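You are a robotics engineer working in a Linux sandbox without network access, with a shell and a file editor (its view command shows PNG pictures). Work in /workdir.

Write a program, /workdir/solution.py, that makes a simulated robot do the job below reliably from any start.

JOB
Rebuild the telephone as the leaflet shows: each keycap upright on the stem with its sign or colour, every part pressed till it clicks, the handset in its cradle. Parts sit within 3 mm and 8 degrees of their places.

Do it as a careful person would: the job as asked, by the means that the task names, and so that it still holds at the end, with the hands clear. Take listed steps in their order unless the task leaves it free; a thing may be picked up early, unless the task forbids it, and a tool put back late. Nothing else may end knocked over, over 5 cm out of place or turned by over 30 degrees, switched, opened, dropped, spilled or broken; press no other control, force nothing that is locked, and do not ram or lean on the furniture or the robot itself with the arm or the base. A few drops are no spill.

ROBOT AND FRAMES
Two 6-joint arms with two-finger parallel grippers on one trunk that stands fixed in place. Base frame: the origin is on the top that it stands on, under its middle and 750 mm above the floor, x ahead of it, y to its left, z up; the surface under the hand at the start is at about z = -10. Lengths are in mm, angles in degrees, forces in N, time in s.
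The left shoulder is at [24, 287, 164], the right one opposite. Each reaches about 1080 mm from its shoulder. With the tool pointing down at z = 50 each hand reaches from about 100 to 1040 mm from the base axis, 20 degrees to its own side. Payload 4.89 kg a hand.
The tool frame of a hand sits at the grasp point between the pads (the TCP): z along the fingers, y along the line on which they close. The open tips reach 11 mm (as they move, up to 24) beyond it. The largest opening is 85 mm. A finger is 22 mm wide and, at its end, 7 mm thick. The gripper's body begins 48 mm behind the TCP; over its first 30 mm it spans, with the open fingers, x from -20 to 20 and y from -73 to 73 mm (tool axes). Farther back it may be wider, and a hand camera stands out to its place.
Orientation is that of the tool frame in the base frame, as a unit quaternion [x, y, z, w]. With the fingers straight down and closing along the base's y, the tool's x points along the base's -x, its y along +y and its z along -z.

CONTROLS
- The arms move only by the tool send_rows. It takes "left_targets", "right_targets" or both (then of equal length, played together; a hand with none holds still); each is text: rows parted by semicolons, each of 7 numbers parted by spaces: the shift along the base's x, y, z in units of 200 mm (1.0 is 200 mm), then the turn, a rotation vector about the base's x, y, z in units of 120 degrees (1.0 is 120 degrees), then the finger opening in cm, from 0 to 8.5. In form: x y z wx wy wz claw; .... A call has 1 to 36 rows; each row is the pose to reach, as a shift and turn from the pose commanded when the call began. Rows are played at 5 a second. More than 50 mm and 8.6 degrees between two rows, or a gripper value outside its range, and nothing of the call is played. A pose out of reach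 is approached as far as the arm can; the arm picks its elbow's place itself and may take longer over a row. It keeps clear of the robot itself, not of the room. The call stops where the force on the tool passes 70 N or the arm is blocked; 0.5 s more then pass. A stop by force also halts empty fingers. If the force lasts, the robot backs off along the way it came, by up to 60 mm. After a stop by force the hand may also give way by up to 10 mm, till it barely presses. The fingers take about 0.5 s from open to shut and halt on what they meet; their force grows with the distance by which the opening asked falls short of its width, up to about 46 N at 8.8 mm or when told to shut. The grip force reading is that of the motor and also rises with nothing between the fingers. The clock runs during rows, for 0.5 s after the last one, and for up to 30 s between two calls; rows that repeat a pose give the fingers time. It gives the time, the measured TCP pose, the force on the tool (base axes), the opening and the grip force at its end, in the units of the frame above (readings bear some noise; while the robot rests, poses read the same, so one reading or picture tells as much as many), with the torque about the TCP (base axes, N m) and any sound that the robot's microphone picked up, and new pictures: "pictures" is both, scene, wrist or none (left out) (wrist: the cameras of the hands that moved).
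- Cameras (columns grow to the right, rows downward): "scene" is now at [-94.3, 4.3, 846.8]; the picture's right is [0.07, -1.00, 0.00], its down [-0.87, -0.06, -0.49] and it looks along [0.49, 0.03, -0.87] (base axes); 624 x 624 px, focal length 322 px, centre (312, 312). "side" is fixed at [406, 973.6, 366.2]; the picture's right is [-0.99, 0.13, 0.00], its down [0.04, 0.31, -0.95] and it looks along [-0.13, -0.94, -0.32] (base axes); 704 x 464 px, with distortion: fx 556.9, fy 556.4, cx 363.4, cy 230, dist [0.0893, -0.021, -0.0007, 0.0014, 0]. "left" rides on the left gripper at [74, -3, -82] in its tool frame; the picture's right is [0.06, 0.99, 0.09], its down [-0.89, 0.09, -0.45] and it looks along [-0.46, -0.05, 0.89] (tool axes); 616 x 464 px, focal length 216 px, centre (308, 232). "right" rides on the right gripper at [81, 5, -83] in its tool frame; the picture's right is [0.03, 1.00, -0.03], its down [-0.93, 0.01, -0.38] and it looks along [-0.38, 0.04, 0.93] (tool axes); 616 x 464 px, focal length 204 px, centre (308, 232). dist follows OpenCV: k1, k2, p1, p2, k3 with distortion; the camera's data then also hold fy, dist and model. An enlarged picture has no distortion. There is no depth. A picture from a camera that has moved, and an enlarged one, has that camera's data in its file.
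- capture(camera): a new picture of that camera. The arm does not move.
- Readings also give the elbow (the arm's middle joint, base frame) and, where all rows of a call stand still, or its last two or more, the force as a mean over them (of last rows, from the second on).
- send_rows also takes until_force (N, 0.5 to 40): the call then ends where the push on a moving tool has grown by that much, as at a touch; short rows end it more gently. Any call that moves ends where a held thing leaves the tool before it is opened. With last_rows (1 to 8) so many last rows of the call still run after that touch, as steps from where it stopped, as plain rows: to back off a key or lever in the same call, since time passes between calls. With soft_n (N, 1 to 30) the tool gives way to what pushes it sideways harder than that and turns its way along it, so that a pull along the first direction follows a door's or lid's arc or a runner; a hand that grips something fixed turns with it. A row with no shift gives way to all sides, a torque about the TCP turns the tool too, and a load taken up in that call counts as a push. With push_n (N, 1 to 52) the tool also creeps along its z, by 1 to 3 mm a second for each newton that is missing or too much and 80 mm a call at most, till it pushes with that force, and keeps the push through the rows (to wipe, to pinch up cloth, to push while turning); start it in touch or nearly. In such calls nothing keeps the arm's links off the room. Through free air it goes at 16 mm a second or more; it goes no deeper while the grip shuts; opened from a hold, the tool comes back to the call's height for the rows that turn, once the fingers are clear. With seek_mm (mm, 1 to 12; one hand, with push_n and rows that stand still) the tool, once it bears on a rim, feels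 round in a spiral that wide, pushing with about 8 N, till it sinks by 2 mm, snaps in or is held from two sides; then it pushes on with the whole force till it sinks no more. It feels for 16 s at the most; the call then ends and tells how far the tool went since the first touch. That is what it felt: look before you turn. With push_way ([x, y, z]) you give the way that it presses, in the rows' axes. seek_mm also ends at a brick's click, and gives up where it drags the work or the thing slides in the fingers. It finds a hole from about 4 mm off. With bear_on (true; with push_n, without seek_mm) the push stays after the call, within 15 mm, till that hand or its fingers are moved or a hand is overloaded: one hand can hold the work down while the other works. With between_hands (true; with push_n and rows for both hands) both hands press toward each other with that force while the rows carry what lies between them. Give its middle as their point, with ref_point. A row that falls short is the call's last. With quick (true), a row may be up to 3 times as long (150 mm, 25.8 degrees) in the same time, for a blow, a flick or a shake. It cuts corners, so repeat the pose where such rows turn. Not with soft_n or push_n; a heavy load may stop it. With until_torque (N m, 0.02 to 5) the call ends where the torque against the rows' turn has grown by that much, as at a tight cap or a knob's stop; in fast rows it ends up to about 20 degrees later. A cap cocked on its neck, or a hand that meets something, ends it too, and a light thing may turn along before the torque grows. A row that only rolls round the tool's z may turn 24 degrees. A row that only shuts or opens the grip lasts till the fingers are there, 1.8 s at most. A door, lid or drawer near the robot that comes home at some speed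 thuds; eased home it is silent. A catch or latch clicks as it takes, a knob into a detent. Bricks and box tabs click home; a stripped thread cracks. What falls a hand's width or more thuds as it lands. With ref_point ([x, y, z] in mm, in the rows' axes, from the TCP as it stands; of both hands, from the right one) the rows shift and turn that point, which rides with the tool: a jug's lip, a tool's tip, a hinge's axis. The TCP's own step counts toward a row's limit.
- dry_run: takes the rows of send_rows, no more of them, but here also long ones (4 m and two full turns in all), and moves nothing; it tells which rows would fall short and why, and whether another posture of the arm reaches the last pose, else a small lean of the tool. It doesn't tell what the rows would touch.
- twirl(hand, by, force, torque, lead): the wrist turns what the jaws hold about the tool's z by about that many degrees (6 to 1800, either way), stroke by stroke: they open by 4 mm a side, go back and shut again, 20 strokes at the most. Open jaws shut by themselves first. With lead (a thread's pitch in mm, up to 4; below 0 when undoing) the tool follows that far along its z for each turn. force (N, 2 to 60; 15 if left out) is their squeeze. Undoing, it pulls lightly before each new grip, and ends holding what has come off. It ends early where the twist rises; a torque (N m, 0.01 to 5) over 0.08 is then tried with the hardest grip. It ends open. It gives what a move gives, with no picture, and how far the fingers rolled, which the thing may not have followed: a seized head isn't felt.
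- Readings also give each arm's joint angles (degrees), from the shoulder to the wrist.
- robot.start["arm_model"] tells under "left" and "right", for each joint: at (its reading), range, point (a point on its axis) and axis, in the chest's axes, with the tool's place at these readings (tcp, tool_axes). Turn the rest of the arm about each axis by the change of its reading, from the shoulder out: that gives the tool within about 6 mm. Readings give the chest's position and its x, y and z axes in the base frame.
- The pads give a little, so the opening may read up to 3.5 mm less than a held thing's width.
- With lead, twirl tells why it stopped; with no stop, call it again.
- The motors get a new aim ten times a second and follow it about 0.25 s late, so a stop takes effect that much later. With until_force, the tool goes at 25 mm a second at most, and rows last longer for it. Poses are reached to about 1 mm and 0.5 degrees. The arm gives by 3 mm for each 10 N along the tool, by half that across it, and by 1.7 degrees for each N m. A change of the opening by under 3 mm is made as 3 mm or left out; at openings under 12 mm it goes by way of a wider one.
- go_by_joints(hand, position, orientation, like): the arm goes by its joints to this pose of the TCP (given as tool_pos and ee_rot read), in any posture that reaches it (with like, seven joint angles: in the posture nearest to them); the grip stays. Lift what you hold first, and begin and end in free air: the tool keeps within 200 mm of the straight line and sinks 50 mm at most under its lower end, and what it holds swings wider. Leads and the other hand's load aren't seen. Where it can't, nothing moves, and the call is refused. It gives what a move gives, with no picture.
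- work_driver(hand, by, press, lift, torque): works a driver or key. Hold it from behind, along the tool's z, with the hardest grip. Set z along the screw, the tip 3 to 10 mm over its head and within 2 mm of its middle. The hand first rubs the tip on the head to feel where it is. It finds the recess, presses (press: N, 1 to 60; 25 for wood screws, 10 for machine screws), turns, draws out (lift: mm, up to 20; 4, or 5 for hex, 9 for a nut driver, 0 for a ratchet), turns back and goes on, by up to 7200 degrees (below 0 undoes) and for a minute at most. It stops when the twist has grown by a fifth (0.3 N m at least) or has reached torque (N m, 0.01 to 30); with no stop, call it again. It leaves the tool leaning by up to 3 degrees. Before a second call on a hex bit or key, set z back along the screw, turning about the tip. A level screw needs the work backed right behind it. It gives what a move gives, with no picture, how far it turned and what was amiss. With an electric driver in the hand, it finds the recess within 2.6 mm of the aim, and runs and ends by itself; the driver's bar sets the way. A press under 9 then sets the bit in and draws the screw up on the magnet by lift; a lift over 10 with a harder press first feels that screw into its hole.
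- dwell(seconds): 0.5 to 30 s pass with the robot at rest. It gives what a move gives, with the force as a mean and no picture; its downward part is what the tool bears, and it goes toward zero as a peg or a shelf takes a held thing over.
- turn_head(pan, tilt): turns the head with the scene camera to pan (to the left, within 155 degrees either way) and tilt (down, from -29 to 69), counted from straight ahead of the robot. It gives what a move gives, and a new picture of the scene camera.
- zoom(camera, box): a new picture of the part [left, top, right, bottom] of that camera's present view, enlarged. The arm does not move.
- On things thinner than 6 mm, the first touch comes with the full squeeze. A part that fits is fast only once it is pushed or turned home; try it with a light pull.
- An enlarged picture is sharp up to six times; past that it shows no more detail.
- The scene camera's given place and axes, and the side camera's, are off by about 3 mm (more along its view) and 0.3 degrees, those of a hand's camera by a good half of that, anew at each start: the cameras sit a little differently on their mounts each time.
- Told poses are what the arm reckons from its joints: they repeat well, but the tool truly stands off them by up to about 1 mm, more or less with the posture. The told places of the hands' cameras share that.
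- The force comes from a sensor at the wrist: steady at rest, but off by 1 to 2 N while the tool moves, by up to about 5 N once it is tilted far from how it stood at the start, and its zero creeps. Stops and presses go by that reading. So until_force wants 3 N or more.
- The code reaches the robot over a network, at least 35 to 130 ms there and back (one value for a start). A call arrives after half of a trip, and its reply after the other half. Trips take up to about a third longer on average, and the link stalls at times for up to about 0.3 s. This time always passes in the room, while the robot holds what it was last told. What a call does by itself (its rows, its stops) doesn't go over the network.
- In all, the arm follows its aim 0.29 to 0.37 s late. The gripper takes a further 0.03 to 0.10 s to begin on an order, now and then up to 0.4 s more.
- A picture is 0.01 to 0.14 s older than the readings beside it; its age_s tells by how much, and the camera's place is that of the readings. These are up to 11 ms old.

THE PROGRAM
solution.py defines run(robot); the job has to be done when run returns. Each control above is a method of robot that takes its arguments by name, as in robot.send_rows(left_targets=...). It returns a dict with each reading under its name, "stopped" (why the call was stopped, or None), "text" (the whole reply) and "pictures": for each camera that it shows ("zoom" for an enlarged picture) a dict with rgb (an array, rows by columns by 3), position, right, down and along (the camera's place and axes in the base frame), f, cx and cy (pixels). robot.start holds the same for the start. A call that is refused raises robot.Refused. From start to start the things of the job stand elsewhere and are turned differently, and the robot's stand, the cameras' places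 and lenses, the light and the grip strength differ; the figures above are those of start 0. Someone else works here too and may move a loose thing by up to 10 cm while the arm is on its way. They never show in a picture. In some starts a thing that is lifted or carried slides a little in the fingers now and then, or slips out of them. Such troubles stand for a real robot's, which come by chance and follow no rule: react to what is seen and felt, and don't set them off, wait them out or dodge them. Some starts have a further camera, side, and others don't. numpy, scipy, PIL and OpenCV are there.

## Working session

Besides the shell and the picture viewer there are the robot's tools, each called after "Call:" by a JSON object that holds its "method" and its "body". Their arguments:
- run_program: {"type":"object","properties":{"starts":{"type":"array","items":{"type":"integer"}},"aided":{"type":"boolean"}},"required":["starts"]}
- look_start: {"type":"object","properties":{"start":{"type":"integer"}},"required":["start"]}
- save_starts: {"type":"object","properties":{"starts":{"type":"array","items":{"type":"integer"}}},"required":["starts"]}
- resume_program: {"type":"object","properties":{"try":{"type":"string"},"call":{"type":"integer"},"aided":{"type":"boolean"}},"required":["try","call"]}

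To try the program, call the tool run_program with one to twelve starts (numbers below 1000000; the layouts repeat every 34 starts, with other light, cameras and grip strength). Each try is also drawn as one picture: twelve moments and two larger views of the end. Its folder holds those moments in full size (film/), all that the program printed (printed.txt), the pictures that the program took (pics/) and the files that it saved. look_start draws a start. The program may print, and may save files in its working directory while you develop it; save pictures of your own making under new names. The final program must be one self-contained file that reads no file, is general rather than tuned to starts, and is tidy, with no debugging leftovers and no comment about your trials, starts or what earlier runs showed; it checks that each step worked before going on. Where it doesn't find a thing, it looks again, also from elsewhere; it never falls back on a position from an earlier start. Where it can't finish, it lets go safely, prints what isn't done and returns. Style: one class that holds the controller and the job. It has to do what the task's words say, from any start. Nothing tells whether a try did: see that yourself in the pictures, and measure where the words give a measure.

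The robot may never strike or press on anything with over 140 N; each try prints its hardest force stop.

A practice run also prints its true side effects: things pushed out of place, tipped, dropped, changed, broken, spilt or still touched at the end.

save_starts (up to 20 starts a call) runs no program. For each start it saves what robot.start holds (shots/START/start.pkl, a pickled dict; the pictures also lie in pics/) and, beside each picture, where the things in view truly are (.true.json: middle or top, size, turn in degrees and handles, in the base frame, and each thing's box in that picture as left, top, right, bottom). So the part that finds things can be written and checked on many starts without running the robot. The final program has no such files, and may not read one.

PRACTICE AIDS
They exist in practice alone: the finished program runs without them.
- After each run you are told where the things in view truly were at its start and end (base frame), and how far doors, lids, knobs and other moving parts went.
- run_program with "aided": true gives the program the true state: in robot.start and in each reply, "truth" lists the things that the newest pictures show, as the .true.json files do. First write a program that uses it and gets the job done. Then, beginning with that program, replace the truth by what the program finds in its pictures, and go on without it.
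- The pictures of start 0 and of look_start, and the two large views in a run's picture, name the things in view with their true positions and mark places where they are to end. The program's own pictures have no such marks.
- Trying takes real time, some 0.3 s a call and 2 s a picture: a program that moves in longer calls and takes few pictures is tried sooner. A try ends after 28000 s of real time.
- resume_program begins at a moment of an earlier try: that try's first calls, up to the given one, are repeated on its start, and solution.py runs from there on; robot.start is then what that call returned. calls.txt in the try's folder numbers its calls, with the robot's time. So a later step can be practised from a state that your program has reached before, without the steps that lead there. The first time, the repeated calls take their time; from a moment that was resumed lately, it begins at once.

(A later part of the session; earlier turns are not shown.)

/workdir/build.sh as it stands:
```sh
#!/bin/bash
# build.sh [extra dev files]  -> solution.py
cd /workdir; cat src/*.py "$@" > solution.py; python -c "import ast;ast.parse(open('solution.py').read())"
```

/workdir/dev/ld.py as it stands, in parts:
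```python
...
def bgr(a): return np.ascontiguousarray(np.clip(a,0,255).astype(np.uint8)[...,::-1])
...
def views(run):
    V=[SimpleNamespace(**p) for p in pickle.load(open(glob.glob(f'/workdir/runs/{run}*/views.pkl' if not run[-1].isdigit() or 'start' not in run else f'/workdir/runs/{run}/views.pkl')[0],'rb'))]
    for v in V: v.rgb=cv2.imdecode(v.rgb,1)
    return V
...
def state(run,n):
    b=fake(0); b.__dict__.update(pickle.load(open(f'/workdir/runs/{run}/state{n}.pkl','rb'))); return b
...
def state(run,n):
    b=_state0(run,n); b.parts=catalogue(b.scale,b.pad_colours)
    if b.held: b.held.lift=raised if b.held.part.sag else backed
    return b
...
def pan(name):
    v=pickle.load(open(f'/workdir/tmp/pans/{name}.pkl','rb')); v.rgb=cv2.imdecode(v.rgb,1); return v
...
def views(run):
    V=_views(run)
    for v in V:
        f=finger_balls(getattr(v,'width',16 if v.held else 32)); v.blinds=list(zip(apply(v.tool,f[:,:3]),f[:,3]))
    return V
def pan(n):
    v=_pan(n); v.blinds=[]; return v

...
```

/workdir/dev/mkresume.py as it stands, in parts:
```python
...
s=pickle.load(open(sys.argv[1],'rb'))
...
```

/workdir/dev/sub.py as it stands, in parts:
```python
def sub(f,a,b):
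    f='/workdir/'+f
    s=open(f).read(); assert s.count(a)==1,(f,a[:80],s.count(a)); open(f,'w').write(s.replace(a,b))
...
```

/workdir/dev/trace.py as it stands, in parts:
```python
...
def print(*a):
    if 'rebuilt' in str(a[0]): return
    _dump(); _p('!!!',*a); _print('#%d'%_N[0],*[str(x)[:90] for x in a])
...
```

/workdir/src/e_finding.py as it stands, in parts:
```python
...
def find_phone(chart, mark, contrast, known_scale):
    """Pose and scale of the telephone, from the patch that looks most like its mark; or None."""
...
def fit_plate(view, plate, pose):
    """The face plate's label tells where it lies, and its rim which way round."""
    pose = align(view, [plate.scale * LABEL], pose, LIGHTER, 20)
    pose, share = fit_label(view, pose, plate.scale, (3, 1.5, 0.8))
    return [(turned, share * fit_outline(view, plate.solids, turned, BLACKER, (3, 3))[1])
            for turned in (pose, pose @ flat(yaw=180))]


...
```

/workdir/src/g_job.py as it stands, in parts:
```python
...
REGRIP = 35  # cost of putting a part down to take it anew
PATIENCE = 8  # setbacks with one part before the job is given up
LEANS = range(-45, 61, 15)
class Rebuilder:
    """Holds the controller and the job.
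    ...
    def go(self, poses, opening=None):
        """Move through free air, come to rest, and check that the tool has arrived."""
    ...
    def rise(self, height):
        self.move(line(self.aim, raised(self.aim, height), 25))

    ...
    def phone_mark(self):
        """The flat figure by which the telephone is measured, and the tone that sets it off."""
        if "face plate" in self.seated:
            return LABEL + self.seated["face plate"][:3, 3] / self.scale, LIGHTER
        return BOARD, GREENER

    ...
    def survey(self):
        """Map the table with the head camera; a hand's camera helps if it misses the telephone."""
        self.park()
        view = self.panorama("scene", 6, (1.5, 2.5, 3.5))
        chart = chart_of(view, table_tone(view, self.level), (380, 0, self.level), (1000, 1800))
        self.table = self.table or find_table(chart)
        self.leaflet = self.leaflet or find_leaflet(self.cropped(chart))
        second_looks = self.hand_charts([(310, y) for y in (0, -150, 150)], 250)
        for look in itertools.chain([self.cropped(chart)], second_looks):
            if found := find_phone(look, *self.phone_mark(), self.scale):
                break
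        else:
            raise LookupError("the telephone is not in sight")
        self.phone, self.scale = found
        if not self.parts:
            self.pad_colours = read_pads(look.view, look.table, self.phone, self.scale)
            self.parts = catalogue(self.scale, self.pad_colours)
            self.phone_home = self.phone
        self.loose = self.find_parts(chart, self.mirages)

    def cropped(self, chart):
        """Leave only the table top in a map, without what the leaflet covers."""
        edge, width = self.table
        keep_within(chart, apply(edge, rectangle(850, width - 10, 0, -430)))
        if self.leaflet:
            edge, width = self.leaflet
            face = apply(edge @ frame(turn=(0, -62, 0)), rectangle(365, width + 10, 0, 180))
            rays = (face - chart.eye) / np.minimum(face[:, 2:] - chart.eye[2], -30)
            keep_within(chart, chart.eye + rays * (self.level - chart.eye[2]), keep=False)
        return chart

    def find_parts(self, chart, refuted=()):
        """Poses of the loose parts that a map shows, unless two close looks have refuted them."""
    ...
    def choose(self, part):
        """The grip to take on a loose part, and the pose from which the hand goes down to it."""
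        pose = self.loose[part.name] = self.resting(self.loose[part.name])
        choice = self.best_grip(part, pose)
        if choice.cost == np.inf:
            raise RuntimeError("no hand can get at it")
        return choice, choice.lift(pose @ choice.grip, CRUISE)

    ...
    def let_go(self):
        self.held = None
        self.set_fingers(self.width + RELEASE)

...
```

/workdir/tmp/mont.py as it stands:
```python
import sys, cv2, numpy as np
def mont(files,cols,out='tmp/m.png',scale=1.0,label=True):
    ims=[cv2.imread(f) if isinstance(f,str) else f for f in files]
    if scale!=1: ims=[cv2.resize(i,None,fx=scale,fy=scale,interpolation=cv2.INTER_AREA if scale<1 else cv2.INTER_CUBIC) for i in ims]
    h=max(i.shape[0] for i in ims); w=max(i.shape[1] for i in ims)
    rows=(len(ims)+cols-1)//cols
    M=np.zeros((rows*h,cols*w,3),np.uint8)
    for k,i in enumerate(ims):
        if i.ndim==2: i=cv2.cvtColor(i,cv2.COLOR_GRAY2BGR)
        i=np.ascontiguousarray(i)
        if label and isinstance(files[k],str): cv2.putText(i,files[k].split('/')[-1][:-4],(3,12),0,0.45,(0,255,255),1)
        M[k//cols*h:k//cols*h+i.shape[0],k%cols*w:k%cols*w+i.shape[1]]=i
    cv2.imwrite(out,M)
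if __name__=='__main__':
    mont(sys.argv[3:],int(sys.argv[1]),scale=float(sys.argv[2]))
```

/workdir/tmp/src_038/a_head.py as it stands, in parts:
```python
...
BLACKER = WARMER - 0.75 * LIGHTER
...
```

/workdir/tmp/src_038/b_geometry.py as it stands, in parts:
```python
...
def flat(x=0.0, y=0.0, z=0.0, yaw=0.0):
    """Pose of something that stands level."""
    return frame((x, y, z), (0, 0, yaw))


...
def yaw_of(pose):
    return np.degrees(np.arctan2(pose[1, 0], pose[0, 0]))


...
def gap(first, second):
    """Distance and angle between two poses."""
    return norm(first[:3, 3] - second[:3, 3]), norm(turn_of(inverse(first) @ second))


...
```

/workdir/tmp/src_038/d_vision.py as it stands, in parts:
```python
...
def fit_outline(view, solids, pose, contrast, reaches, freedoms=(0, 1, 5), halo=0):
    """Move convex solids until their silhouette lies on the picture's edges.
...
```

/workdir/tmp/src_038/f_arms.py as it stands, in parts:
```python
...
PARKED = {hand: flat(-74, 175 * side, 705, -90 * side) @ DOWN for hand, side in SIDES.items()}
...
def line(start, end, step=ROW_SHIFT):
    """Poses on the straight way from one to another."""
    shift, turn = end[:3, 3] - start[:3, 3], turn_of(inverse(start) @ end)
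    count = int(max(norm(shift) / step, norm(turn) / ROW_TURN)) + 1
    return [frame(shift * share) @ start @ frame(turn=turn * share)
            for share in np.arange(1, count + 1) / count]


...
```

```bash
cd /workdir && cat dev/ld.py && cat dev/sub.py && cat dev/t_fast.py && cat dev/trace.py && cat dev/mkresume.py && sed -n '/^def fit_label/,/^def fit_blank/p' src/e_finding.py
```

```text
import glob,pickle,sys,time
sys.path.insert(0,'/workdir/tmp')
from mont import mont
exec(''.join(open(f).read() for f in sorted(glob.glob('/workdir/src/*.py'))))
def load(run):
    return pickle.load(open(f'/workdir/runs/{run}/pics.pkl','rb'))
def bgr(a): return np.ascontiguousarray(np.clip(a,0,255).astype(np.uint8)[...,::-1])
RUNS=['006_start0','006_start10']+['008_start%d'%k for k in (1,2,3,4,6,8,11,12,16,18)]
def canvas(run):
    import os
    f=f'/workdir/tmp/canvas_{run}.pkl'
    if os.path.exists(f):
        d=pickle.load(open(f,'rb')); return d
    P=load(run); full=[p for p in P if p['tag']=='full'][0]
    C=cv2.resize(full['rgb'],None,fx=6,fy=6,interpolation=cv2.INTER_CUBIC)
    for p in P:
        if p['tag']=='tile':
            A=np.float32([[1,0,full['cx']*6-p['cx']],[0,1,full['cy']*6-p['cy']]]).round()
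            cv2.warpAffine(p['rgb'],A,C.shape[1::-1],dst=C,borderMode=cv2.BORDER_TRANSPARENT)
    d=dict(full,rgb=C,f=full['f']*6,cx=full['cx']*6,cy=full['cy']*6)
    return d
def shrink(d,k):
    return dict(d,rgb=cv2.resize(d['rgb'],None,fx=1/k,fy=1/k,interpolation=cv2.INTER_AREA),f=d['f']/k,cx=d['cx']/k,cy=d['cy']/k)
def truth(run):
    import json
    s=int(run.split('start')[1])%34
    T={}
    for f in glob.glob(f'/workdir/shots/{s}/pics/*.true.json'):
        j=json.load(open(f))
        for t in (j if isinstance(j,list) else j['things']): T[t['name'].split()[0]]=t
    return T
COL=dict(table=(90,110,140),neutral=(255,255,255),warm=(255,100,0),blue=(0,0,255),green=(0,200,0),dark=(40,40,40),other=(0,160,160))
def paint(ch): return np.ascontiguousarray(np.rot90(bgr(sum(ch.masks[c][...,None]*np.array(COL[c]) for c in COL))))
def draw(v,solids,pose,im=None,gain=1,col=(0,255,255)):
    im=bgr(v.rgb*gain) if im is None else im
    pts,_=outline(v,solids,pose,4)
    for u in project(v,apply(pose,pts)).round().astype(int):
        if 0<=u[0]<im.shape[1] and 0<=u[1]<im.shape[0]: im[u[1],u[0]]=col
    return im
def v0(p):
    v=view_of(p); v.pose=v.pose@frame([-1.489,1.499,-0.169],[-0.103,-0.014,-0.136]); return v
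np.set_printoptions(suppress=True,precision=2,linewidth=200)
def views(run):
    V=[SimpleNamespace(**p) for p in pickle.load(open(glob.glob(f'/workdir/runs/{run}*/views.pkl' if not run[-1].isdigit() or 'start' not in run else f'/workdir/runs/{run}/views.pkl')[0],'rb'))]
    for v in V: v.rgb=cv2.imdecode(v.rgb,1)
    return V
def fake(s=0):
    return Rebuilder(SimpleNamespace(Refused=ValueError,start=pickle.load(open(f'/workdir/shots/{s}/start.pkl','rb'))))

def state(run,n):
    b=fake(0); b.__dict__.update(pickle.load(open(f'/workdir/runs/{run}/state{n}.pkl','rb'))); return b
_state0=state
def state(run,n):
    b=_state0(run,n); b.parts=catalogue(b.scale,b.pad_colours)
    if b.held: b.held.lift=raised if b.held.part.sag else backed
    return b
import __main__
class Refused(Exception): pass
__main__.Refused=Refused
import json
def pans(run):
    """all head panoramas of a run, from its pics folder"""
    out=[];cur=[]
    for f in sorted(glob.glob(f'/workdir/runs/{run}/pics/*zoom.json'),key=lambda f:int(f.split('/')[-1].split('_')[0])):
        j=json.load(open(f))
        if j['position'][2]>800 and abs(j['position'][1])<30: cur.append((f,j))
        if len(cur)==18: out.append(cur); cur=[]
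    def make(cur):
        ims=[cv2.imread(f[:-4]+'png')[...,::-1] for f,_ in cur]
        return view_of(dict(cur[0][1],rgb=np.vstack([np.hstack(ims[6*k:6*k+6]) for k in range(3)])))
    return [lambda c=c: make(c) for c in out]
def pan(name):
    v=pickle.load(open(f'/workdir/tmp/pans/{name}.pkl','rb')); v.rgb=cv2.imdecode(v.rgb,1); return v
def pannames(pat='*'): return [f.split('/')[-1][:-4] for f in sorted(glob.glob(f'/workdir/tmp/pans/{pat}.pkl'))]

def wrap(angle): return (angle + 180) % 360 - 180

_views,_pan=views,pan
def views(run):
    V=_views(run)
    for v in V:
        f=finger_balls(getattr(v,'width',16 if v.held else 32)); v.blinds=list(zip(apply(v.tool,f[:,:3]),f[:,3]))
    return V
def pan(n):
    v=_pan(n); v.blinds=[]; return v

def mapped(n,seated=()):
    """a Rebuilder that has surveyed a stored panorama, both arms parked"""
    v=pan(n); b=fake(0); b.park=lambda:0; b.panorama=lambda *a:v; b.level=v.level
    b.aims=dict(PARKED); b.survey(); b.view=v; b.map_in_doubt=False
    return b
def layout(k):
    b=fake(0); b.__dict__.update(pickle.load(open('/workdir/tmp/layouts.pkl','rb'))[k]); b.parts=catalogue(b.scale,b.pad_colours); b.aims=dict(PARKED); b.map_in_doubt=False; b.phone_home=b.phone
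    return b
def why(b,hand,pose,car):
    st=stances_of(hand,pose); up,lo,tool,res=arm_balls(hand,st,car); S=b.surroundings(hand)
    out=[]
    for nm,balls in (('up',up[0,3:]),('lo',lo[0]),('tool',tool[0])):
        D=np.array([distance_to([bl],balls[:,:3])-balls[:,3] for bl in S]); i,j=np.unravel_index(D.argmin(),D.shape)
        out.append('%s%d/b%d %.0f'%(nm,j,i,D.min()))
    own=(norm(tool[:, :, None, :3] - up[:, None, :, :3]) - tool[..., 3:] - up[:, None, :, 3])[0]-10
    return ' '.join(out)+' own%s %.0f res %.0f st %s'%(np.array(np.unravel_index(own.argmin(),own.shape)),own.min(),res[0],st[0].round())
def sub(f,a,b):
    f='/workdir/'+f
    s=open(f).read(); assert s.count(a)==1,(f,a[:80],s.count(a)); open(f,'w').write(s.replace(a,b))
def redef(f,name,new):
    """replace a function or method by name"""
    import ast
    f='/workdir/'+f; s=open(f).read(); L=s.split('\n')
    n,=[n for n in ast.walk(ast.parse(s)) if isinstance(n,ast.FunctionDef) and n.name==name]
    L[n.lineno-1:n.end_lineno+(not new)]=new.strip('\n').split('\n') if new else []
    open(f,'w').write('\n'.join(L))
G='src/g_job.py'; F='src/f_arms.py'; E='src/e_finding.py'; D='src/d_vision.py'; C='src/c_parts.py'; B='src/b_geometry.py'; A='src/a_head.py'

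_mount=Rebuilder.mount; _DONE=set()
def _m2(s,n):
    _mount(s,n)
    for step in STEPS:
        if n in step and all(k in s.seated for k in step) and step[0] not in _DONE:
            _DONE.add(step[0])
            for k in {step[0],step[-1]}: del s.seated[k]
            s.map_in_doubt=True
Rebuilder.mount=_m2

# ======== development tracing
import time as _time, pickle as _pickle, traceback as _tb
np.set_printoptions(suppress=True, precision=2, linewidth=200)
_LOG=[]; _T0=_time.time(); _PICS=[]; _N=[0]; _TRUTH={}
def _p(*a):
    _LOG.append(' '.join(str(x) for x in a))
def _f(p): return '(%.1f %.1f %.1f|%.1f)'%(*p[:3,3],yaw_of(p))
def _wrapf(name,show):
    f=globals()[name]
    def g(*a,**k):
        r=f(*a,**k)
        t=show(a,r)
        if t: _p('     ',name,t)
        return r
    globals()[name]=g
_wrapf('fit_outline',lambda a,r: _B[0]._in in('track_phone','seen_grip') and '%s d%s %.2f'%(_f(r[0]),_f(inverse(a[2])@r[0]),r[1]))
_wrapf('calibrate',lambda a,r: '%s %s phone %s s %.4f level %.2f'%(r[0][:3,3],turn_of(r[0]),_f(r[1]),r[2],r[1][2,3]-32*r[2]))
_wrapf('route',lambda a,r: r and len(r)>2 and 'via %d'%(len(r)-2))
class _Robot:
    def __init__(s,r): s._r=r; s.start=r.start; s.Refused=r.Refused
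    def __getattr__(s,n):
        f=getattr(s._r,n)
        def g(**k):
            _N[0]+=1; r=f(**k)
            for t in r.get('truth') or []: _TRUTH[t['name'].split()[0]]=t
            if n=='send_rows':
                h='left' if 'left_targets' in k else 'right'
                _p('      #%d t=%.1f %s n=%d'%(_N[0],r['t'],h[0],k[h+'_targets'].count(';')+1),r[h+'_tool_pos'],'F',r[h+'_wrist_force'],'w',r[h+'_gripper_width'],r.get('heard') or '',r['stopped'] or '',{q:v for q,v in r.items() if q not in s.start and q not in('truth','heard') and 'allow' not in q and 'so far' not in q and 'mean' not in q} or '')
            return r
        return g
def _wrapm(name,show=lambda s,a,r:''):
    f=getattr(Rebuilder,name)
    def g(s,*a,**k):
        _p('  >',name,*[getattr(x,'name',x) for x in a if isinstance(x,(str,int,float)) or hasattr(x,'name')]); s._in=name
        r=f(s,*a,**k)
        t=show(s,a,r)
        if t: _p('  <',name,t)
        return r
    setattr(Rebuilder,name,g)
for _n in 'mount insert set_down calibrate_hand_camera search press_from_above park check_hold track_phone press stand_up slip_on put_phone_back lift'.split():
    if hasattr(Rebuilder,_n): _wrapm(_n)
_wrapm('survey',lambda s,a,r:'phone %s s %.3f missing %s %s'%(_f(s.phone),s.scale,[n for n in s.parts if n not in s.loose and n not in s.seated and not s.parts[n].pitch],{n:_f(p) for n,p in s.loose.items()}))
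_wrapm('approach',lambda s,a,r:'%s w %.1f lean %.0f cost %.1f direct %s'%(r.hand,r.width,np.degrees(np.arcsin(r.grip[2,0])),r.cost,r.direct))
_wrapm('measure')
_wrapf('examine',lambda a,r: _B[0]._in=='measure' and '%s %s %.3f'%(r[0],_f(r[1]),r[2]))
_wrapf('fit_large',lambda a,r: _B[0]._in=='measure' and '%s %.3f'%(_f(r[0]),r[1]))
_wrapm('pick',lambda s,a,r:'held %s'%_f(inverse(s.held.grip)))
_wrapm('seen_grip',lambda s,a,r:'%s d%.1f'%(_f(inverse(r)),gap(r,s.held.grip)[0]))
_pic=Rebuilder.picture
def _picture(s,c,b):
    v=_pic(s,c,b)
    if c!='scene':
        _PICS.append(dict(n=_N[0],tag=getattr(s,'_in',''),hand=c,rgb=v.rgb,lens=v.lens,pose=v.pose,tool=s.tool(),width=s.width,phone=s.phone,scale=s.scale,level=s.level,held=s.held and (s.held.part.name,s.held.grip),seated=list(s.seated),truth=dict(_TRUTH)))
        _p('      pic %d #%d'%(len(_PICS)-1,_N[0]))
    return v
Rebuilder.picture=_picture
_print=print
def print(*a):
    if 'rebuilt' in str(a[0]): return
    _dump(); _p('!!!',*a); _print('#%d'%_N[0],*[str(x)[:90] for x in a])
_B=[]
def _dump():
    h=_B[0].held
    _pickle.dump({k:v for k,v in _B[0].__dict__.items() if k not in('robot','cameras','mishaps')}|{'held':h and SimpleNamespace(**{k:v for k,v in vars(h).items() if not callable(v)}),'reading':{k:v for k,v in _B[0].reading.items() if k!='pictures'},'truth':dict(_TRUTH)},open('state%d.pkl'%_N[0],'wb'))
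def _main(b): b.rebuild()
def run(robot):
    b=Rebuilder(_Robot(robot)); _B.append(b)
    try: _main(b)
    except Exception: _dump(); _print(_tb.format_exc()[-600:])
    open('log.txt','w').write('\n'.join(_LOG)+'\n')
    for p in _PICS: p['rgb']=cv2.imencode('.png',p['rgb'])[1]
    _pickle.dump(_PICS,open('views.pkl','wb'))
    _print('seated %d t=%.0f real=%.0f cpu=%.0f'%(len(b.seated),b.reading['t'],_time.time()-_T0,_time.process_time()))
# dev/mkresume.py STATEFILE seated,names  -> dev/t_res.py
exec(open('/workdir/dev/ld.py').read())
import base64
s=pickle.load(open(sys.argv[1],'rb'))
d={k:s[k] for k in 'corrections level scale table leaflet phone_home table_tones pad_colours phone'.split()}
print(d['phone_home'][:3,3],d['phone'][:3,3])
open('/workdir/dev/t_res.py','w').write(f'''
def _main(b):
    import base64
    b.__dict__.update(_pickle.loads(base64.b64decode({base64.b64encode(pickle.dumps(d))!r})))
    b.parts=catalogue(b.scale,b.pad_colours)
    b.seated={{n:b.parts[n].seats[0] for n in {sys.argv[2].split(',')!r}}}
    b.cameras["scene"] = view_of(b.robot.turn_head(pan=0, tilt=66)["pictures"]["scene"])
    b.rebuild()
_init=Rebuilder.__init__
def _init2(s,r):
    r.start=dict(r.start,pictures={{h:r.capture(camera=h)['pictures'][h] for h in SIDES}}); _init(s,r)
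Rebuilder.__init__=_init2
''')
def fit_label(view, pose, scale, reaches):
    """The face plate's pose from the white label on its bar."""
    return fit_outline(view, [scale * LABEL], pose, LIGHTER, reaches)


def fit_plate(view, plate, pose):
    """The face plate's label tells where it lies, and its rim which way round."""
    pose = align(view, [plate.scale * LABEL], pose, LIGHTER, 20)
    pose, share = fit_label(view, pose, plate.scale, (3, 1.5, 0.8))
    return [(turned, share * fit_outline(view, plate.solids, turned, BLACKER, (3, 3))[1])
            for turned in (pose, pose @ flat(yaw=180))]


def fit_handset(view, handset, pose):
    """The handset's outline, sought close to a guess and farther off."""
    pose, _ = fit_outline(view, handset.solids, pose, BLACKER, (12, 12, 6, 6, 3))
    guesses = [align(view, handset.solids, pose, BLACKER, reach) for reach in (6, 30)]
    return [fit_outline(view, handset.solids, guess, BLACKER, (3, 3)) for guess in guesses]


def fit_large(view, part, pose):
    """Pose of the face plate or the handset near a guess, and the certainty."""
    fits = (fit_handset if part.name == "handset" else fit_plate)(view, part, pose)
    pose, share = max(fits, key=lambda fit: fit[1])
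    return pose, share ** 0.4


def fit_blank(view, part, pose):
```

```bash
cd /workdir && export OMP_NUM_THREADS=1 OPENBLAS_NUM_THREADS=1 && cp -r src tmp/src_047 && python - <<'E'
exec(open('dev/sub.py').read())
sub(G,'''            if found := find_phone(look, *self.phone_mark(), self.scale):
                break
        else:
            raise LookupError("the telephone is not in sight")
        self.phone, self.scale = found
''','''            if found := find_phone(look, *self.phone_mark(), self.scale):
                self.phone, self.scale = found
            if found or self.parts and self.board_is_covered(look):
                break
        else:
            raise LookupError("the telephone is not in sight")
''')
sub(G,'''    def cropped(self, chart):''','''    def board_is_covered(self, chart):
        """Whether a map shows the face plate lying loose on the telephone's deck."""
        plate = self.find_parts(chart).get("face plate")
        return plate is not None and plate[2, 3] > self.level + 10

    def cropped(self, chart):''')
E
ls runs/047*/ ; python - <<'E'
exec(open('/workdir/dev/ld.py').read())
import os
ns=sorted(int(f[5:-4]) for f in os.listdir('/workdir/runs/047_start370') if f.startswith('state'))
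print(ns)
b=state('047_start370',ns[-2])
print(list(b.seated))
v=pan('047_start370_9'); b.park=lambda:0; b.panorama=lambda *a:v; b.aims=dict(PARKED)
t=time.time(); b.survey(); print(time.time()-t)
for n,p in b.loose.items(): print(n,p[:3,3],yaw_of(p))
print(b.phone@b.parts['face plate'].seats[0], gap(b.loose['face plate'],b.phone@b.parts['face plate'].seats[0]))
c,ab=b.choose(b.parts['face plate']); print(c.cost,c.direct,c.hand,c.opening)
E
```

```text
calls.txt
film
film.png
log.txt
printed.txt
solution.py
state1004.pkl
state1044.pkl
state1084.pkl
state1085.pkl
state141.pkl
state150.pkl
state191.pkl
state338.pkl
state347.pkl
state546.pkl
state594.pkl
state681.pkl
state764.pkl
state804.pkl
state844.pkl
state884.pkl
state924.pkl
state964.pkl
views.pkl
[141, 150, 191, 338, 347, 546, 594, 681, 764, 804, 844, 884, 924, 964, 1004, 1044, 1084, 1085]
['MAID', 'DESK', 'HELP', 'FOOD', '2', '4', '3', '5', '1', '6', '8', '9', '0', '*', '#', '7']
23.149916887283325
face plate [395.85 127.19  26.28] -2.563265366658317
handset [456.7  411.1   -6.44] 64.33447155594293
knob [196.06 324.4   -6.44] 0.0
hook cap [235.12 -50.22  -6.44] 172.4073158271086
[[  1.     0.05   0.   400.13]
 [ -0.05   1.     0.   127.77]
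 [  0.     0.     1.    26.28]
 [  0.     0.     0.     1.  ]] (np.float64(4.319469255031821), np.float64(0.13116422569730565))
4.155808894137816 True right 20.358085862028407
```

```bash
cd /workdir && grep -n -A75 '> mount face plate' runs/047_start370/log.txt | cut -c1-170 | head -90; grep -B6 '> mount face plate' runs/047_start370/log.txt | cut -c1-170 | head
```

```text
1061:  > mount face plate
1062-  > approach face plate
1063-      route via 2
1064-      #702 t=1114.6 r n=27 [344.8, -309.2, 88.3] F [-0.8, -0.6, 0.7] w 25.2   
1065-  > measure face plate
1066-      pic 211 #703
1067-      fit_large (343.2 -313.3 -6.4|-23.7) 0.988
1068-  < approach right w 16.4 lean -0 cost 3.3 direct True
1069-  > pick
1070-      #704 t=1116.7 r n=5 [342.9, -312.8, 45.1] F [-0.9, -0.3, 0.4] w 25.2   
1071-      #705 t=1118.7 r n=6 [342.8, -313.3, 24.6] F [-0.9, -0.6, 0.5] w 25.2   
1072-      #706 t=1120.1 r n=2 [342.9, -313.3, 24.7] F [-0.9, 0.0, 1.1] w 16.4   
1073-  > seen_grip
1074-      pic 212 #707
1075-      fit_outline (342.8 -313.3 -6.4|-23.6) d(-0.2 0.1 -0.0|0.2) 1.00
1076-  < seen_grip (-0.1 0.1 31.1|179.8) d0.2
1077-  > lift
1078-      #708 t=1122.0 r n=5 [342.6, -313.2, 143.4] F [-0.4, -0.4, -0.9] w 16.4   
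1079-  < pick held (-0.1 0.1 31.1|179.8)
1080-  > insert
1081-      #709 t=1126.1 r n=16 [480.6, 124.2, 143.5] F [-0.5, -0.9, -0.4] w 16.4   
1082-  > seen_grip
1083-      pic 213 #710
1084-      fit_outline (480.5 124.4 112.4|-2.7) d(-0.0 -0.0 0.0|-0.1) 1.00
1085-  < seen_grip (-0.1 0.1 31.1|179.9) d0.0
1086-  > track_phone face plate
1087-      pic 214 #711
1088-      fit_outline (398.7 97.1 26.3|-2.7) d(-0.9 -0.7 0.0|-0.3) 0.71
1089-      #712 t=1128.0 r n=4 [399.8, 127.9, 143.9] F [0.2, -0.5, -0.5] w 16.4   
1090-  > slip_on 78.2838282759432
1091-      #713 t=1132.6 r n=17 [400.3, 127.8, 58.9] F [-0.9, 0.0, 0.8] w 16.4  stopped in row 17 (right hand): the force on the tool changed by as much as was asked; the
1092-  > press 30
1093-      #714 t=1134.2 r n=4 [401.1, 128.6, 58.6] F [-4.2, -1.2, 23.0] w 16.4   
1094-      #715 t=1135.2 r n=1 [400.9, 128.6, 58.4] F [-3.3, -2.6, 26.7] w 16.4   
1095-      #716 t=1136.2 r n=1 [401.0, 128.7, 58.3] F [-6.4, -4.0, 29.8] w 16.4   
1096-      #717 t=1137.2 r n=1 [400.5, 127.9, 58.7] F [-1.6, 0.6, 3.3] w 16.4   
1097-      #718 t=1138.6 r n=2 [400.6, 127.8, 57.7] F [-0.9, -0.2, 0.4] w 20.4   
1098-      #719 t=1140.2 r n=4 [400.4, 127.6, 144.5] F [-0.7, -0.6, -0.3] w 20.4   
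1099-  > press_from_above face plate
1100-      #720 t=1141.8 r n=4 [400.2, 127.9, 92.2] F [-0.4, 0.1, 0.7] w 0.0   
1101-      #721 t=1144.2 r n=8 [400.7, 127.9, 70.1] F [-0.4, -0.1, 1.3] w 0.0  stopped in row 8 (right hand): the force on the tool changed by as much as was asked; the c
1102-  > press 56
1103-      #722 t=1146.4 r n=7 [400.4, 128.2, 68.5] F [-8.8, -10.1, 41.6] w 0.0 snap  
1104-      #723 t=1147.4 r n=1 [400.5, 128.1, 68.7] F [-0.9, 1.3, 3.4] w 0.0   
1105-      #724 t=1148.6 r n=2 [400.0, 127.6, 92.8] F [-0.8, -0.3, -0.2] w 0.0   
1106-  > survey
1107-  > park
1108-      route via 2
1109-      #725 t=1154.4 r n=24 [-74.9, -175.6, 704.3] F [-0.3, -0.3, -0.1] w 20.0   
1110-      route via 1
1111-      #744 t=1161.8 r n=19 [309.9, 67.4, 235.2] F [-1.4, -0.5, 1.2] w 32.0   
1112-      pic 215 #745
1113-      pic 216 #746
1114-      pic 217 #747
1115-      pic 218 #748
1116-      pic 219 #749
1117-      pic 220 #750
1118-      #751 t=1164.5 r n=5 [309.5, -3.0, 197.7] F [-2.6, 0.1, 1.6] w 32.0   
1119-      pic 221 #752
1120-      pic 222 #753
1121-      pic 223 #754
1122-      pic 224 #755
1123-      pic 225 #756
1124-      pic 226 #757
1125-      #758 t=1167.7 r n=8 [309.9, 218.4, 235.9] F [-1.5, -0.1, 0.5] w 32.0   
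1126-      pic 227 #759
1127-      pic 228 #760
1128-      pic 229 #761
1129-      pic 230 #762
1130-      pic 231 #763
1131-      pic 232 #764
1132-!!! face plate: the telephone is not in sight
1133-  > survey
1134-  > park
1135-      route via 1
1136-      #765 t=1173.4 r n=20 [-74.2, -175.3, 704.9] F [-0.6, -0.8, 0.1] w 20.0   
      #682 t=1089.2 r n=2 [363.8, 47.2, 86.4] F [-0.5, 0.1, 0.2] w 22.4   
  > survey
  > park
      route via 1
      #683 t=1095.8 r n=27 [-73.6, -175.2, 704.7] F [-0.6, -0.1, 0.0] w 19.2   
  < survey phone (399.6 97.8 26.3|-2.4) s 1.022 missing [] {'handset': '(461.5 411.4 -6.4|64.3)', 'face plate': '(344.7 -309.8 -6.4|-23.5)', 'knob': '(200.9 324.7 -6.4|0.
  > mount face plate
```

```bash
cd /workdir && export OMP_NUM_THREADS=1 OPENBLAS_NUM_THREADS=1 && python dev/mkresume.py runs/047_start370/state681.pkl 'MAID,DESK,HELP,FOOD,1,2,3,4,5,6,7,8,9,*,0,#' && cat > dev/t_drop.py <<'E'

_slip=Rebuilder.slip_on; _K=Counter()
_PLAN={'face plate':[(0,0,8),(9,7,22)],'handset':[(3,14,25),(30,0,40)]}
def _slip2(s,goal,height):
    n=s.held.part.name
    if _K[n]<len(_PLAN.get(n,())):
        x,y,z=_PLAN[n][_K[n]]; _K[n]+=1
        s.go(line(s.aim,flat(x,y,z)@goal)); s.let_go(); s.rise(40)
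        raise LookupError('test drop')
    return _slip(s,goal,height)
Rebuilder.slip_on=_slip2
E
./build.sh dev/trace.py dev/t_res.py dev/t_drop.py; sed -n 683,685p runs/047_start370/calls.txt | cut -c1-150
```

```text
[404.14  98.48  26.28] [399.66  97.98  26.28]
683 1095.8 s send_rows
684 1095.9 s zoom
685 1096.0 s zoom
```

Call:
{"method": "resume_program", "body": {"try": "047_start370", "call": 683, "aided": true}}

```text
start 370: the program ran to its end; ended at 1914 s after 525 calls; force stops 0; side effects: none; picture: runs/048_start370/film.png
truly, at the start (base frame, mm): telephone base middle [366.0, 102.0, 15.0], turned -2.0 degrees; washed handset middle [463.0, 415.0, 12.0], turned 64.0 degrees; one keycap middle [208.0, 447.0, 1.0], turned -162.0 degrees; two keycap middle [196.0, -45.0, 1.0], turned -34.0 degrees; three keycap middle [137.0, -55.0, 1.0], turned -89.0 degrees; four keycap middle [231.0, 290.0, 1.0], turned 157.0 degrees; five keycap middle [268.0, 544.0, 1.0], turned 23.0 degrees; six keycap middle [146.0, 149.0, 1.0], turned -166.0 degrees; seven keycap middle [86.0, 20.0, 1.0], turned 35.0 degrees; eight keycap middle [203.0, 88.0, 1.0], turned 31.0 degrees; nine keycap middle [259.0, 264.0, 1.0], turned 69.0 degrees; star keycap middle [511.0, 209.0, 1.0], turned 159.0 degrees; zero keycap middle [141.0, 188.0, 1.0], turned 94.0 degrees; hash keycap middle [216.0, 140.0, 1.0], turned -151.0 degrees; help keycap middle [357.0, -208.0, 1.0], turned 59.0 degrees; reception keycap middle [456.0, -113.0, 1.0], turned 160.0 degrees
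truly, at the end (base frame, mm): telephone base middle [362.0, 101.0, 15.0], turned -2.0 degrees; washed handset middle [463.0, 415.0, 12.0], turned 64.0 degrees; one keycap middle [367.0, 99.0, 34.0], turned -2.0 degrees; two keycap middle [399.0, 98.0, 34.0], turned -2.0 degrees; three keycap middle [432.0, 96.0, 34.0], turned -2.0 degrees; four keycap middle [366.0, 73.0, 34.0], turned -2.0 degrees; five keycap middle [398.0, 72.0, 34.0], turned -3.0 degrees; six keycap middle [431.0, 70.0, 34.0], turned -2.0 degrees; seven keycap middle [364.0, 47.0, 34.0], turned -2.0 degrees; eight keycap middle [397.0, 45.0, 34.0], turned -2.0 degrees; nine keycap middle [430.0, 44.0, 34.0], turned -2.0 degrees; star keycap middle [363.0, 21.0, 34.0], turned -4.0 degrees; zero keycap middle [396.0, 19.0, 34.0], turned -3.0 degrees; hash keycap middle [429.0, 18.0, 34.0], turned -2.0 degrees; help keycap middle [359.0, 161.0, 34.0], turned -2.0 degrees; reception keycap middle [388.0, 160.0, 34.0], turned -3.0 degrees
#35 face plate: test drop
#56 face plate: it is not where it was
#77 face plate: it is not where it was
#203 face plate: it is nowhere to be seen
#224 face plate: it is not where it was
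#245 face plate: it is not where it was
#338 face plate: it is not where it was
#431 face plate: it is not where it was
#524 face plate: it is not where it was
#525 Not mounted: face plate, knob, hook cap, handset.
seated 16 t=1914 real=1634 cpu=439
```

```bash
cd /workdir && export OMP_NUM_THREADS=1 OPENBLAS_NUM_THREADS=1 && sed -n 25,62p runs/048_start370/log.txt | cut -c1-260; python - <<'E'
exec(open('/workdir/dev/ld.py').read())
V=views('048_start370')
print([(i,v.tag) for i,v in enumerate(V[:8])])
mont([bgr(V[i].rgb) for i in (0,4,5)],3,scale=0.8)
E
```

```text
  > seen_grip
      pic 2 #30
      fit_outline (480.7 125.4 112.4|-2.3) d(0.0 0.0 0.0|0.1) 1.00
  < seen_grip (0.8 -0.1 30.7|-180.0) d0.0
  > track_phone face plate
      pic 3 #31
      fit_outline (399.7 97.2 26.3|-2.5) d(0.1 -0.7 0.0|-0.1) 0.69
      #32 t=1130.6 l n=4 [402.1, 127.6, 143.3] F [-0.4, 0.4, -0.6] w 16.4   
      #33 t=1132.2 l n=4 [401.5, 127.6, 64.7] F [-1.4, 0.6, 0.2] w 16.4   
      #34 t=1133.6 l n=2 [401.5, 127.7, 64.7] F [-1.2, 0.0, 0.8] w 20.4   
      #35 t=1134.8 l n=2 [401.1, 127.8, 104.9] F [-1.5, -0.1, 0.1] w 20.4   
!!! face plate: test drop
  > survey
  > park
      #36 t=1139.8 l n=21 [-73.9, 175.4, 705.3] F [-1.0, 0.0, 0.9] w 20.4   
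  < survey phone (399.7 97.2 26.3|-2.5) s 1.022 missing [] {'handset': '(461.6 411.4 -6.4|64.3)', 'face plate': '(401.2 128.0 26.3|-2.3)', 'hook cap': '(240.0 -49.9 -6.4|172.6)', 'knob': '(200.9 324.7 -6.4|0.0)'}
  > mount face plate
  > approach face plate
      #55 t=1172.6 l n=21 [401.1, 127.9, 121.5] F [-0.9, 0.5, 1.4] w 20.4   
  > measure face plate
      pic 4 #56
      fit_large (400.6 128.3 26.3|-2.4) 0.667
!!! face plate: it is not where it was
  > survey
  > park
      #57 t=1177.8 l n=21 [-73.7, 175.2, 705.3] F [-1.1, 0.2, -0.2] w 20.4   
  < survey phone (399.7 97.2 26.3|-2.5) s 1.022 missing [] {'handset': '(461.5 411.4 -6.4|64.3)', 'face plate': '(401.2 128.0 26.3|-2.3)', 'knob': '(200.9 324.7 -6.4|0.0)', 'hook cap': '(240.1 -49.9 -6.4|172.1)'}
  > mount face plate
  > approach face plate
  > park
      route via 1
      #76 t=1212.0 r n=27 [401.0, 128.6, 120.9] F [-0.8, -0.8, 0.6] w 19.2   
  > measure face plate
      pic 5 #77
      fit_large (400.4 129.0 26.3|-2.5) 0.674
!!! face plate: it is not where it was
  > survey
  > park
[(0, 'measure'), (1, 'seen_grip'), (2, 'seen_grip'), (3, 'track_phone'), (4, 'measure'), (5, 'measure'), (6, 'stand_up'), (7, 'stand_up')]
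```

View /workdir/tmp/m.png

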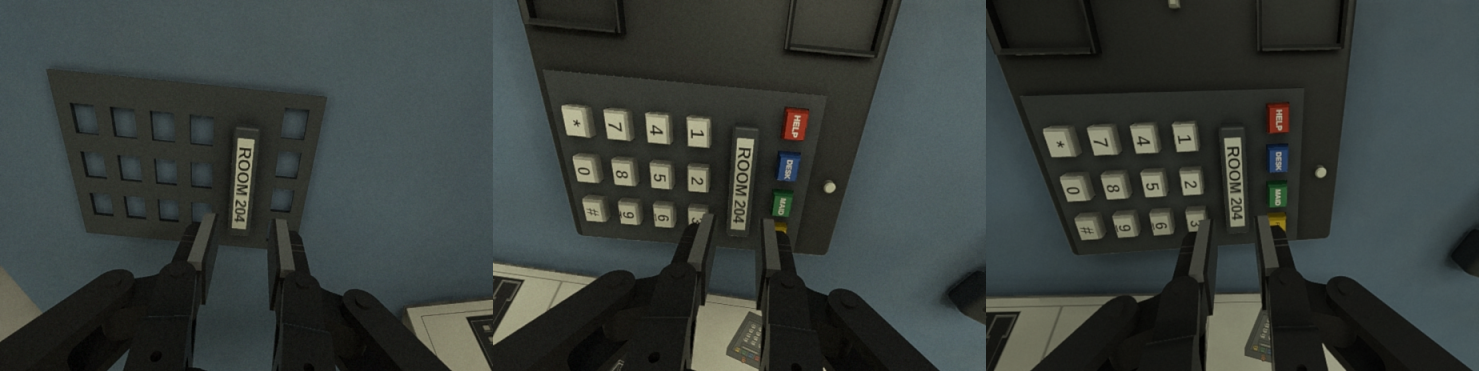

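```bash
cd /workdir && export OMP_NUM_THREADS=1 OPENBLAS_NUM_THREADS=1 && rm -rf runs/048*/pics && python - <<'E'
exec(open('dev/sub.py').read())
sub(E,'''    return [(turned, share * fit_outline(view, plate.solids, turned, BLACKER, (3, 3))[1])
            for turned in (pose, pose @ flat(yaw=180))]''','''    return [(turned, share * (1 + fit_outline(view, plate.solids, turned, BLACKER, (3, 3))[1]) / 2)
            for turned in (pose, pose @ flat(yaw=180))]''')
E
python - <<'E'
exec(open('/workdir/dev/ld.py').read())
V=views('048_start370'); b=state('048_start370',56); P=b.parts['face plate']
for i in (4,5):
    print([(yaw_of(p).round(1),round(s**0.4,2)) for p,s in fit_plate(V[i],P,b.phone@P.seats[0])])
E
sed -i 's/^PATIENCE = 8/PATIENCE = 8/' src/g_job.py; echo 'PATIENCE=4' >> dev/t_drop.py; ./build.sh dev/trace.py dev/t_res.py dev/t_drop.py
```

```text
[(np.float64(-2.4), np.float64(0.84)), (np.float64(177.6), np.float64(0.79))]
[(np.float64(-2.5), np.float64(0.86)), (np.float64(177.5), np.float64(0.82))]
```

Call:
{"method": "resume_program", "body": {"try": "047_start370", "call": 683, "aided": true}}

```text
start 370: the program ran to its end; ended at 1256 s after 126 calls; force stops 0; side effects: none; picture: runs/049_start370/film.png
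truly, at the start (base frame, mm): telephone base middle [366.0, 102.0, 15.0], turned -2.0 degrees; washed handset middle [463.0, 415.0, 12.0], turned 64.0 degrees; one keycap middle [208.0, 447.0, 1.0], turned -162.0 degrees; two keycap middle [196.0, -45.0, 1.0], turned -34.0 degrees; three keycap middle [137.0, -55.0, 1.0], turned -89.0 degrees; four keycap middle [231.0, 290.0, 1.0], turned 157.0 degrees; five keycap middle [268.0, 544.0, 1.0], turned 23.0 degrees; six keycap middle [146.0, 149.0, 1.0], turned -166.0 degrees; seven keycap middle [86.0, 20.0, 1.0], turned 35.0 degrees; eight keycap middle [203.0, 88.0, 1.0], turned 31.0 degrees; nine keycap middle [259.0, 264.0, 1.0], turned 69.0 degrees; star keycap middle [511.0, 209.0, 1.0], turned 159.0 degrees; zero keycap middle [141.0, 188.0, 1.0], turned 94.0 degrees; hash keycap middle [216.0, 140.0, 1.0], turned -151.0 degrees; help keycap middle [357.0, -208.0, 1.0], turned 59.0 degrees; reception keycap middle [456.0, -113.0, 1.0], turned 160.0 degrees
truly, at the end (base frame, mm): telephone base middle [362.0, 101.0, 15.0], turned -2.0 degrees; washed handset middle [463.0, 415.0, 12.0], turned 64.0 degrees; one keycap middle [367.0, 99.0, 34.0], turned -2.0 degrees; two keycap middle [399.0, 98.0, 34.0], turned -2.0 degrees; three keycap middle [432.0, 96.0, 34.0], turned -2.0 degrees; four keycap middle [366.0, 73.0, 34.0], turned -2.0 degrees; five keycap middle [398.0, 72.0, 34.0], turned -3.0 degrees; six keycap middle [431.0, 70.0, 34.0], turned -2.0 degrees; seven keycap middle [364.0, 47.0, 34.0], turned -2.0 degrees; eight keycap middle [397.0, 45.0, 34.0], turned -2.0 degrees; nine keycap middle [430.0, 44.0, 34.0], turned -2.0 degrees; star keycap middle [363.0, 21.0, 34.0], turned -4.0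 degrees; zero keycap middle [396.0, 19.0, 34.0], turned -3.0 degrees; hash keycap middle [429.0, 18.0, 34.0], turned -2.0 degrees; help keycap middle [359.0, 161.0, 34.0], turned -2.0 degrees; reception keycap middle [388.0, 160.0, 34.0], turned -3.0 degrees
#35 face plate: test drop
#71 face plate: test drop
#90 face plate: no hand can get at it
#108 face plate: no hand can get at it
#126 face plate: no hand can get at it
#126 Not mounted: face plate, knob, hook cap, handset.
seated 16 t=1197 real=243 cpu=117
```

```bash
cd /workdir && sed -n 40,95p runs/049_start370/log.txt | cut -c1-200; sed -n '/^def hand_balls/,/^def arm_balls/p;/^def finger_balls/,/^def hand_balls/p' src/f_arms.py | head -60; grep -n -A8 'def grip_pose' src/*.py
```

```text
  < survey phone (399.6 97.0 26.3|-2.5) s 1.022 missing [] {'handset': '(461.6 411.3 -6.4|64.3)', 'face plate': '(401.4 127.6 26.3|-2.2)', 'knob': '(200.9 324.7 -6.4|0.0)', 'hook cap': '(239.9 -50.0 -
  > mount face plate
  > approach face plate
      #55 t=1171.2 l n=21 [401.5, 127.9, 121.4] F [-1.1, 0.2, 1.2] w 20.4   
  > measure face plate
      pic 4 #56
      fit_large (400.8 128.1 26.3|-2.3) 0.838
  < approach left w 16.4 lean -0 cost 0.3 direct True
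  > pick
      #57 t=1173.3 l n=5 [400.5, 128.2, 77.2] F [-0.4, 0.7, 1.1] w 20.4   
      #58 t=1175.3 l n=6 [400.9, 127.9, 57.2] F [-0.7, 0.6, 1.2] w 20.4   
      #59 t=1176.7 l n=2 [400.8, 127.9, 57.2] F [-2.0, 0.3, 1.7] w 16.4   
      #60 t=1178.5 l n=5 [400.6, 128.0, 64.6] F [-1.5, 0.3, -0.9] w 16.4   
      #61 t=1179.9 l n=3 [400.6, 128.0, 57.3] F [-1.2, 0.3, 1.5] w 16.4   
  > seen_grip
      pic 5 #62
      fit_outline (400.2 127.8 26.3|-1.9) d(-0.6 -0.1 -0.0|0.2) 0.93
  < seen_grip (0.3 -0.1 31.0|179.8) d0.6
  > lift
      #63 t=1182.5 l n=1 [400.7, 128.0, 57.3] F [-1.3, 0.1, 1.7] w 16.4   
      #64 t=1184.3 l n=5 [400.3, 128.2, 176.1] F [-0.9, 0.0, -0.7] w 16.4   
  < pick held (0.3 -0.1 31.0|179.8)
  > insert
      #65 t=1186.0 l n=4 [481.5, 123.8, 143.6] F [-1.6, 0.8, -0.4] w 16.4   
  > seen_grip
      pic 6 #66
      fit_outline (481.1 123.6 112.6|-2.4) d(0.0 -0.0 0.0|-0.0) 0.93
  < seen_grip (0.3 -0.1 31.0|179.9) d0.0
  > track_phone face plate
      pic 7 #67
      fit_outline (399.5 96.4 26.3|-2.5) d(-0.2 -0.5 0.0|0.0) 0.70
      #68 t=1187.9 l n=4 [400.4, 127.3, 143.5] F [-0.8, 0.4, -0.2] w 16.4   
      #69 t=1189.5 l n=4 [409.5, 134.7, 79.2] F [-1.4, 0.6, 0.1] w 16.4   
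      #70 t=1190.9 l n=2 [410.0, 134.5, 79.1] F [-1.3, 0.4, 0.7] w 20.4   
      #71 t=1192.1 l n=2 [409.8, 134.6, 119.0] F [-0.8, 0.1, 0.4] w 20.4   
!!! face plate: test drop
  > survey
  > park
      #72 t=1197.1 l n=21 [-73.5, 174.9, 704.8] F [-0.8, 0.5, 0.6] w 20.4   
  < survey phone (399.5 96.4 26.3|-2.5) s 1.022 missing [] {'handset': '(461.5 411.4 -6.4|64.4)', 'face plate': '(417.3 136.8 26.3|-2.6)', 'knob': '(200.9 324.7 -6.4|0.0)', 'hook cap': '(239.9 -49.9 -
  > mount face plate
  > approach face plate
!!! face plate: no hand can get at it
  > survey
  > park
  < survey phone (399.5 96.4 26.3|-2.5) s 1.022 missing [] {'handset': '(461.7 411.3 -6.4|64.3)', 'face plate': '(417.3 136.8 26.3|-2.5)', 'knob': '(200.9 324.7 -6.4|0.0)', 'hook cap': '(239.9 -50.0 -
  > mount face plate
  > approach face plate
!!! face plate: no hand can get at it
  > survey
  > park
  < survey phone (399.5 96.4 26.3|-2.5) s 1.022 missing [] {'handset': '(461.5 411.4 -6.4|64.3)', 'face plate': '(417.3 136.8 26.3|-2.6)', 'knob': '(200.9 324.7 -6.4|0.0)', 'hook cap': '(239.9 -50.0 -
  > mount face plate
  > approach face plate
!!! face plate: no hand can get at it
  > park
def finger_balls(opening):
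    """Both fingers with their linkage, in the tool's frame."""
    half = opening / 2
    finger = [(x, half + 3.8, z, 3.9) for x in (-7.5, 0, 7.5) for z in (20, 13, 6, -1)]
    finger += [(x, half + out, z, radius) for x in (-9, 9)
               for out, z, radius in ((9, -14, 10), (22, -27, 13), (34, -46, 16))]
    finger += [(0, 52, -68, 23), (0, 22, -62, 26)]
    return np.vstack([finger, np.multiply(finger, (1, -1, 1, 1))])


def hand_balls(opening):
def hand_balls(opening):
    """Fingers, gripper body and camera, in the tool's frame."""
    body = [(0, 0, z, 42) for z in (-105, -135, -165, -200, -235, -262)]
    body += [ball for y in (-14, 14) for ball in ((-42, y, -98, 22), (78, y, -100, 28))]
    return np.vstack([finger_balls(opening), body])


def arm_balls(hand, stances, carried):
src/f_arms.py:196:def grip_pose(hold, yaw, lean, shift=0):
src/f_arms.py-197-    """The tool's pose on a part.  It leans about the line on which the fingers close."""
src/f_arms.py-198-    sine, cosine = abs(np.sin(np.radians(lean))), np.cos(np.radians(lean))
src/f_arms.py-199-    pivot = flat(0, 0, hold + max(11 * sine - 2, 0) + 10 * cosine, yaw)
src/f_arms.py-200-    return pivot @ frame((shift, 0, 0), (0, lean, 0)) @ DOWN @ flat(z=10 - FINGERTIP)
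src/f_arms.py-201-
src/f_arms.py-202-
src/f_arms.py-203-def rolled(form, grip):
src/f_arms.py-204-    """A leaning grip after a quarter turn to the other side, high enough for the fingertips."""
```

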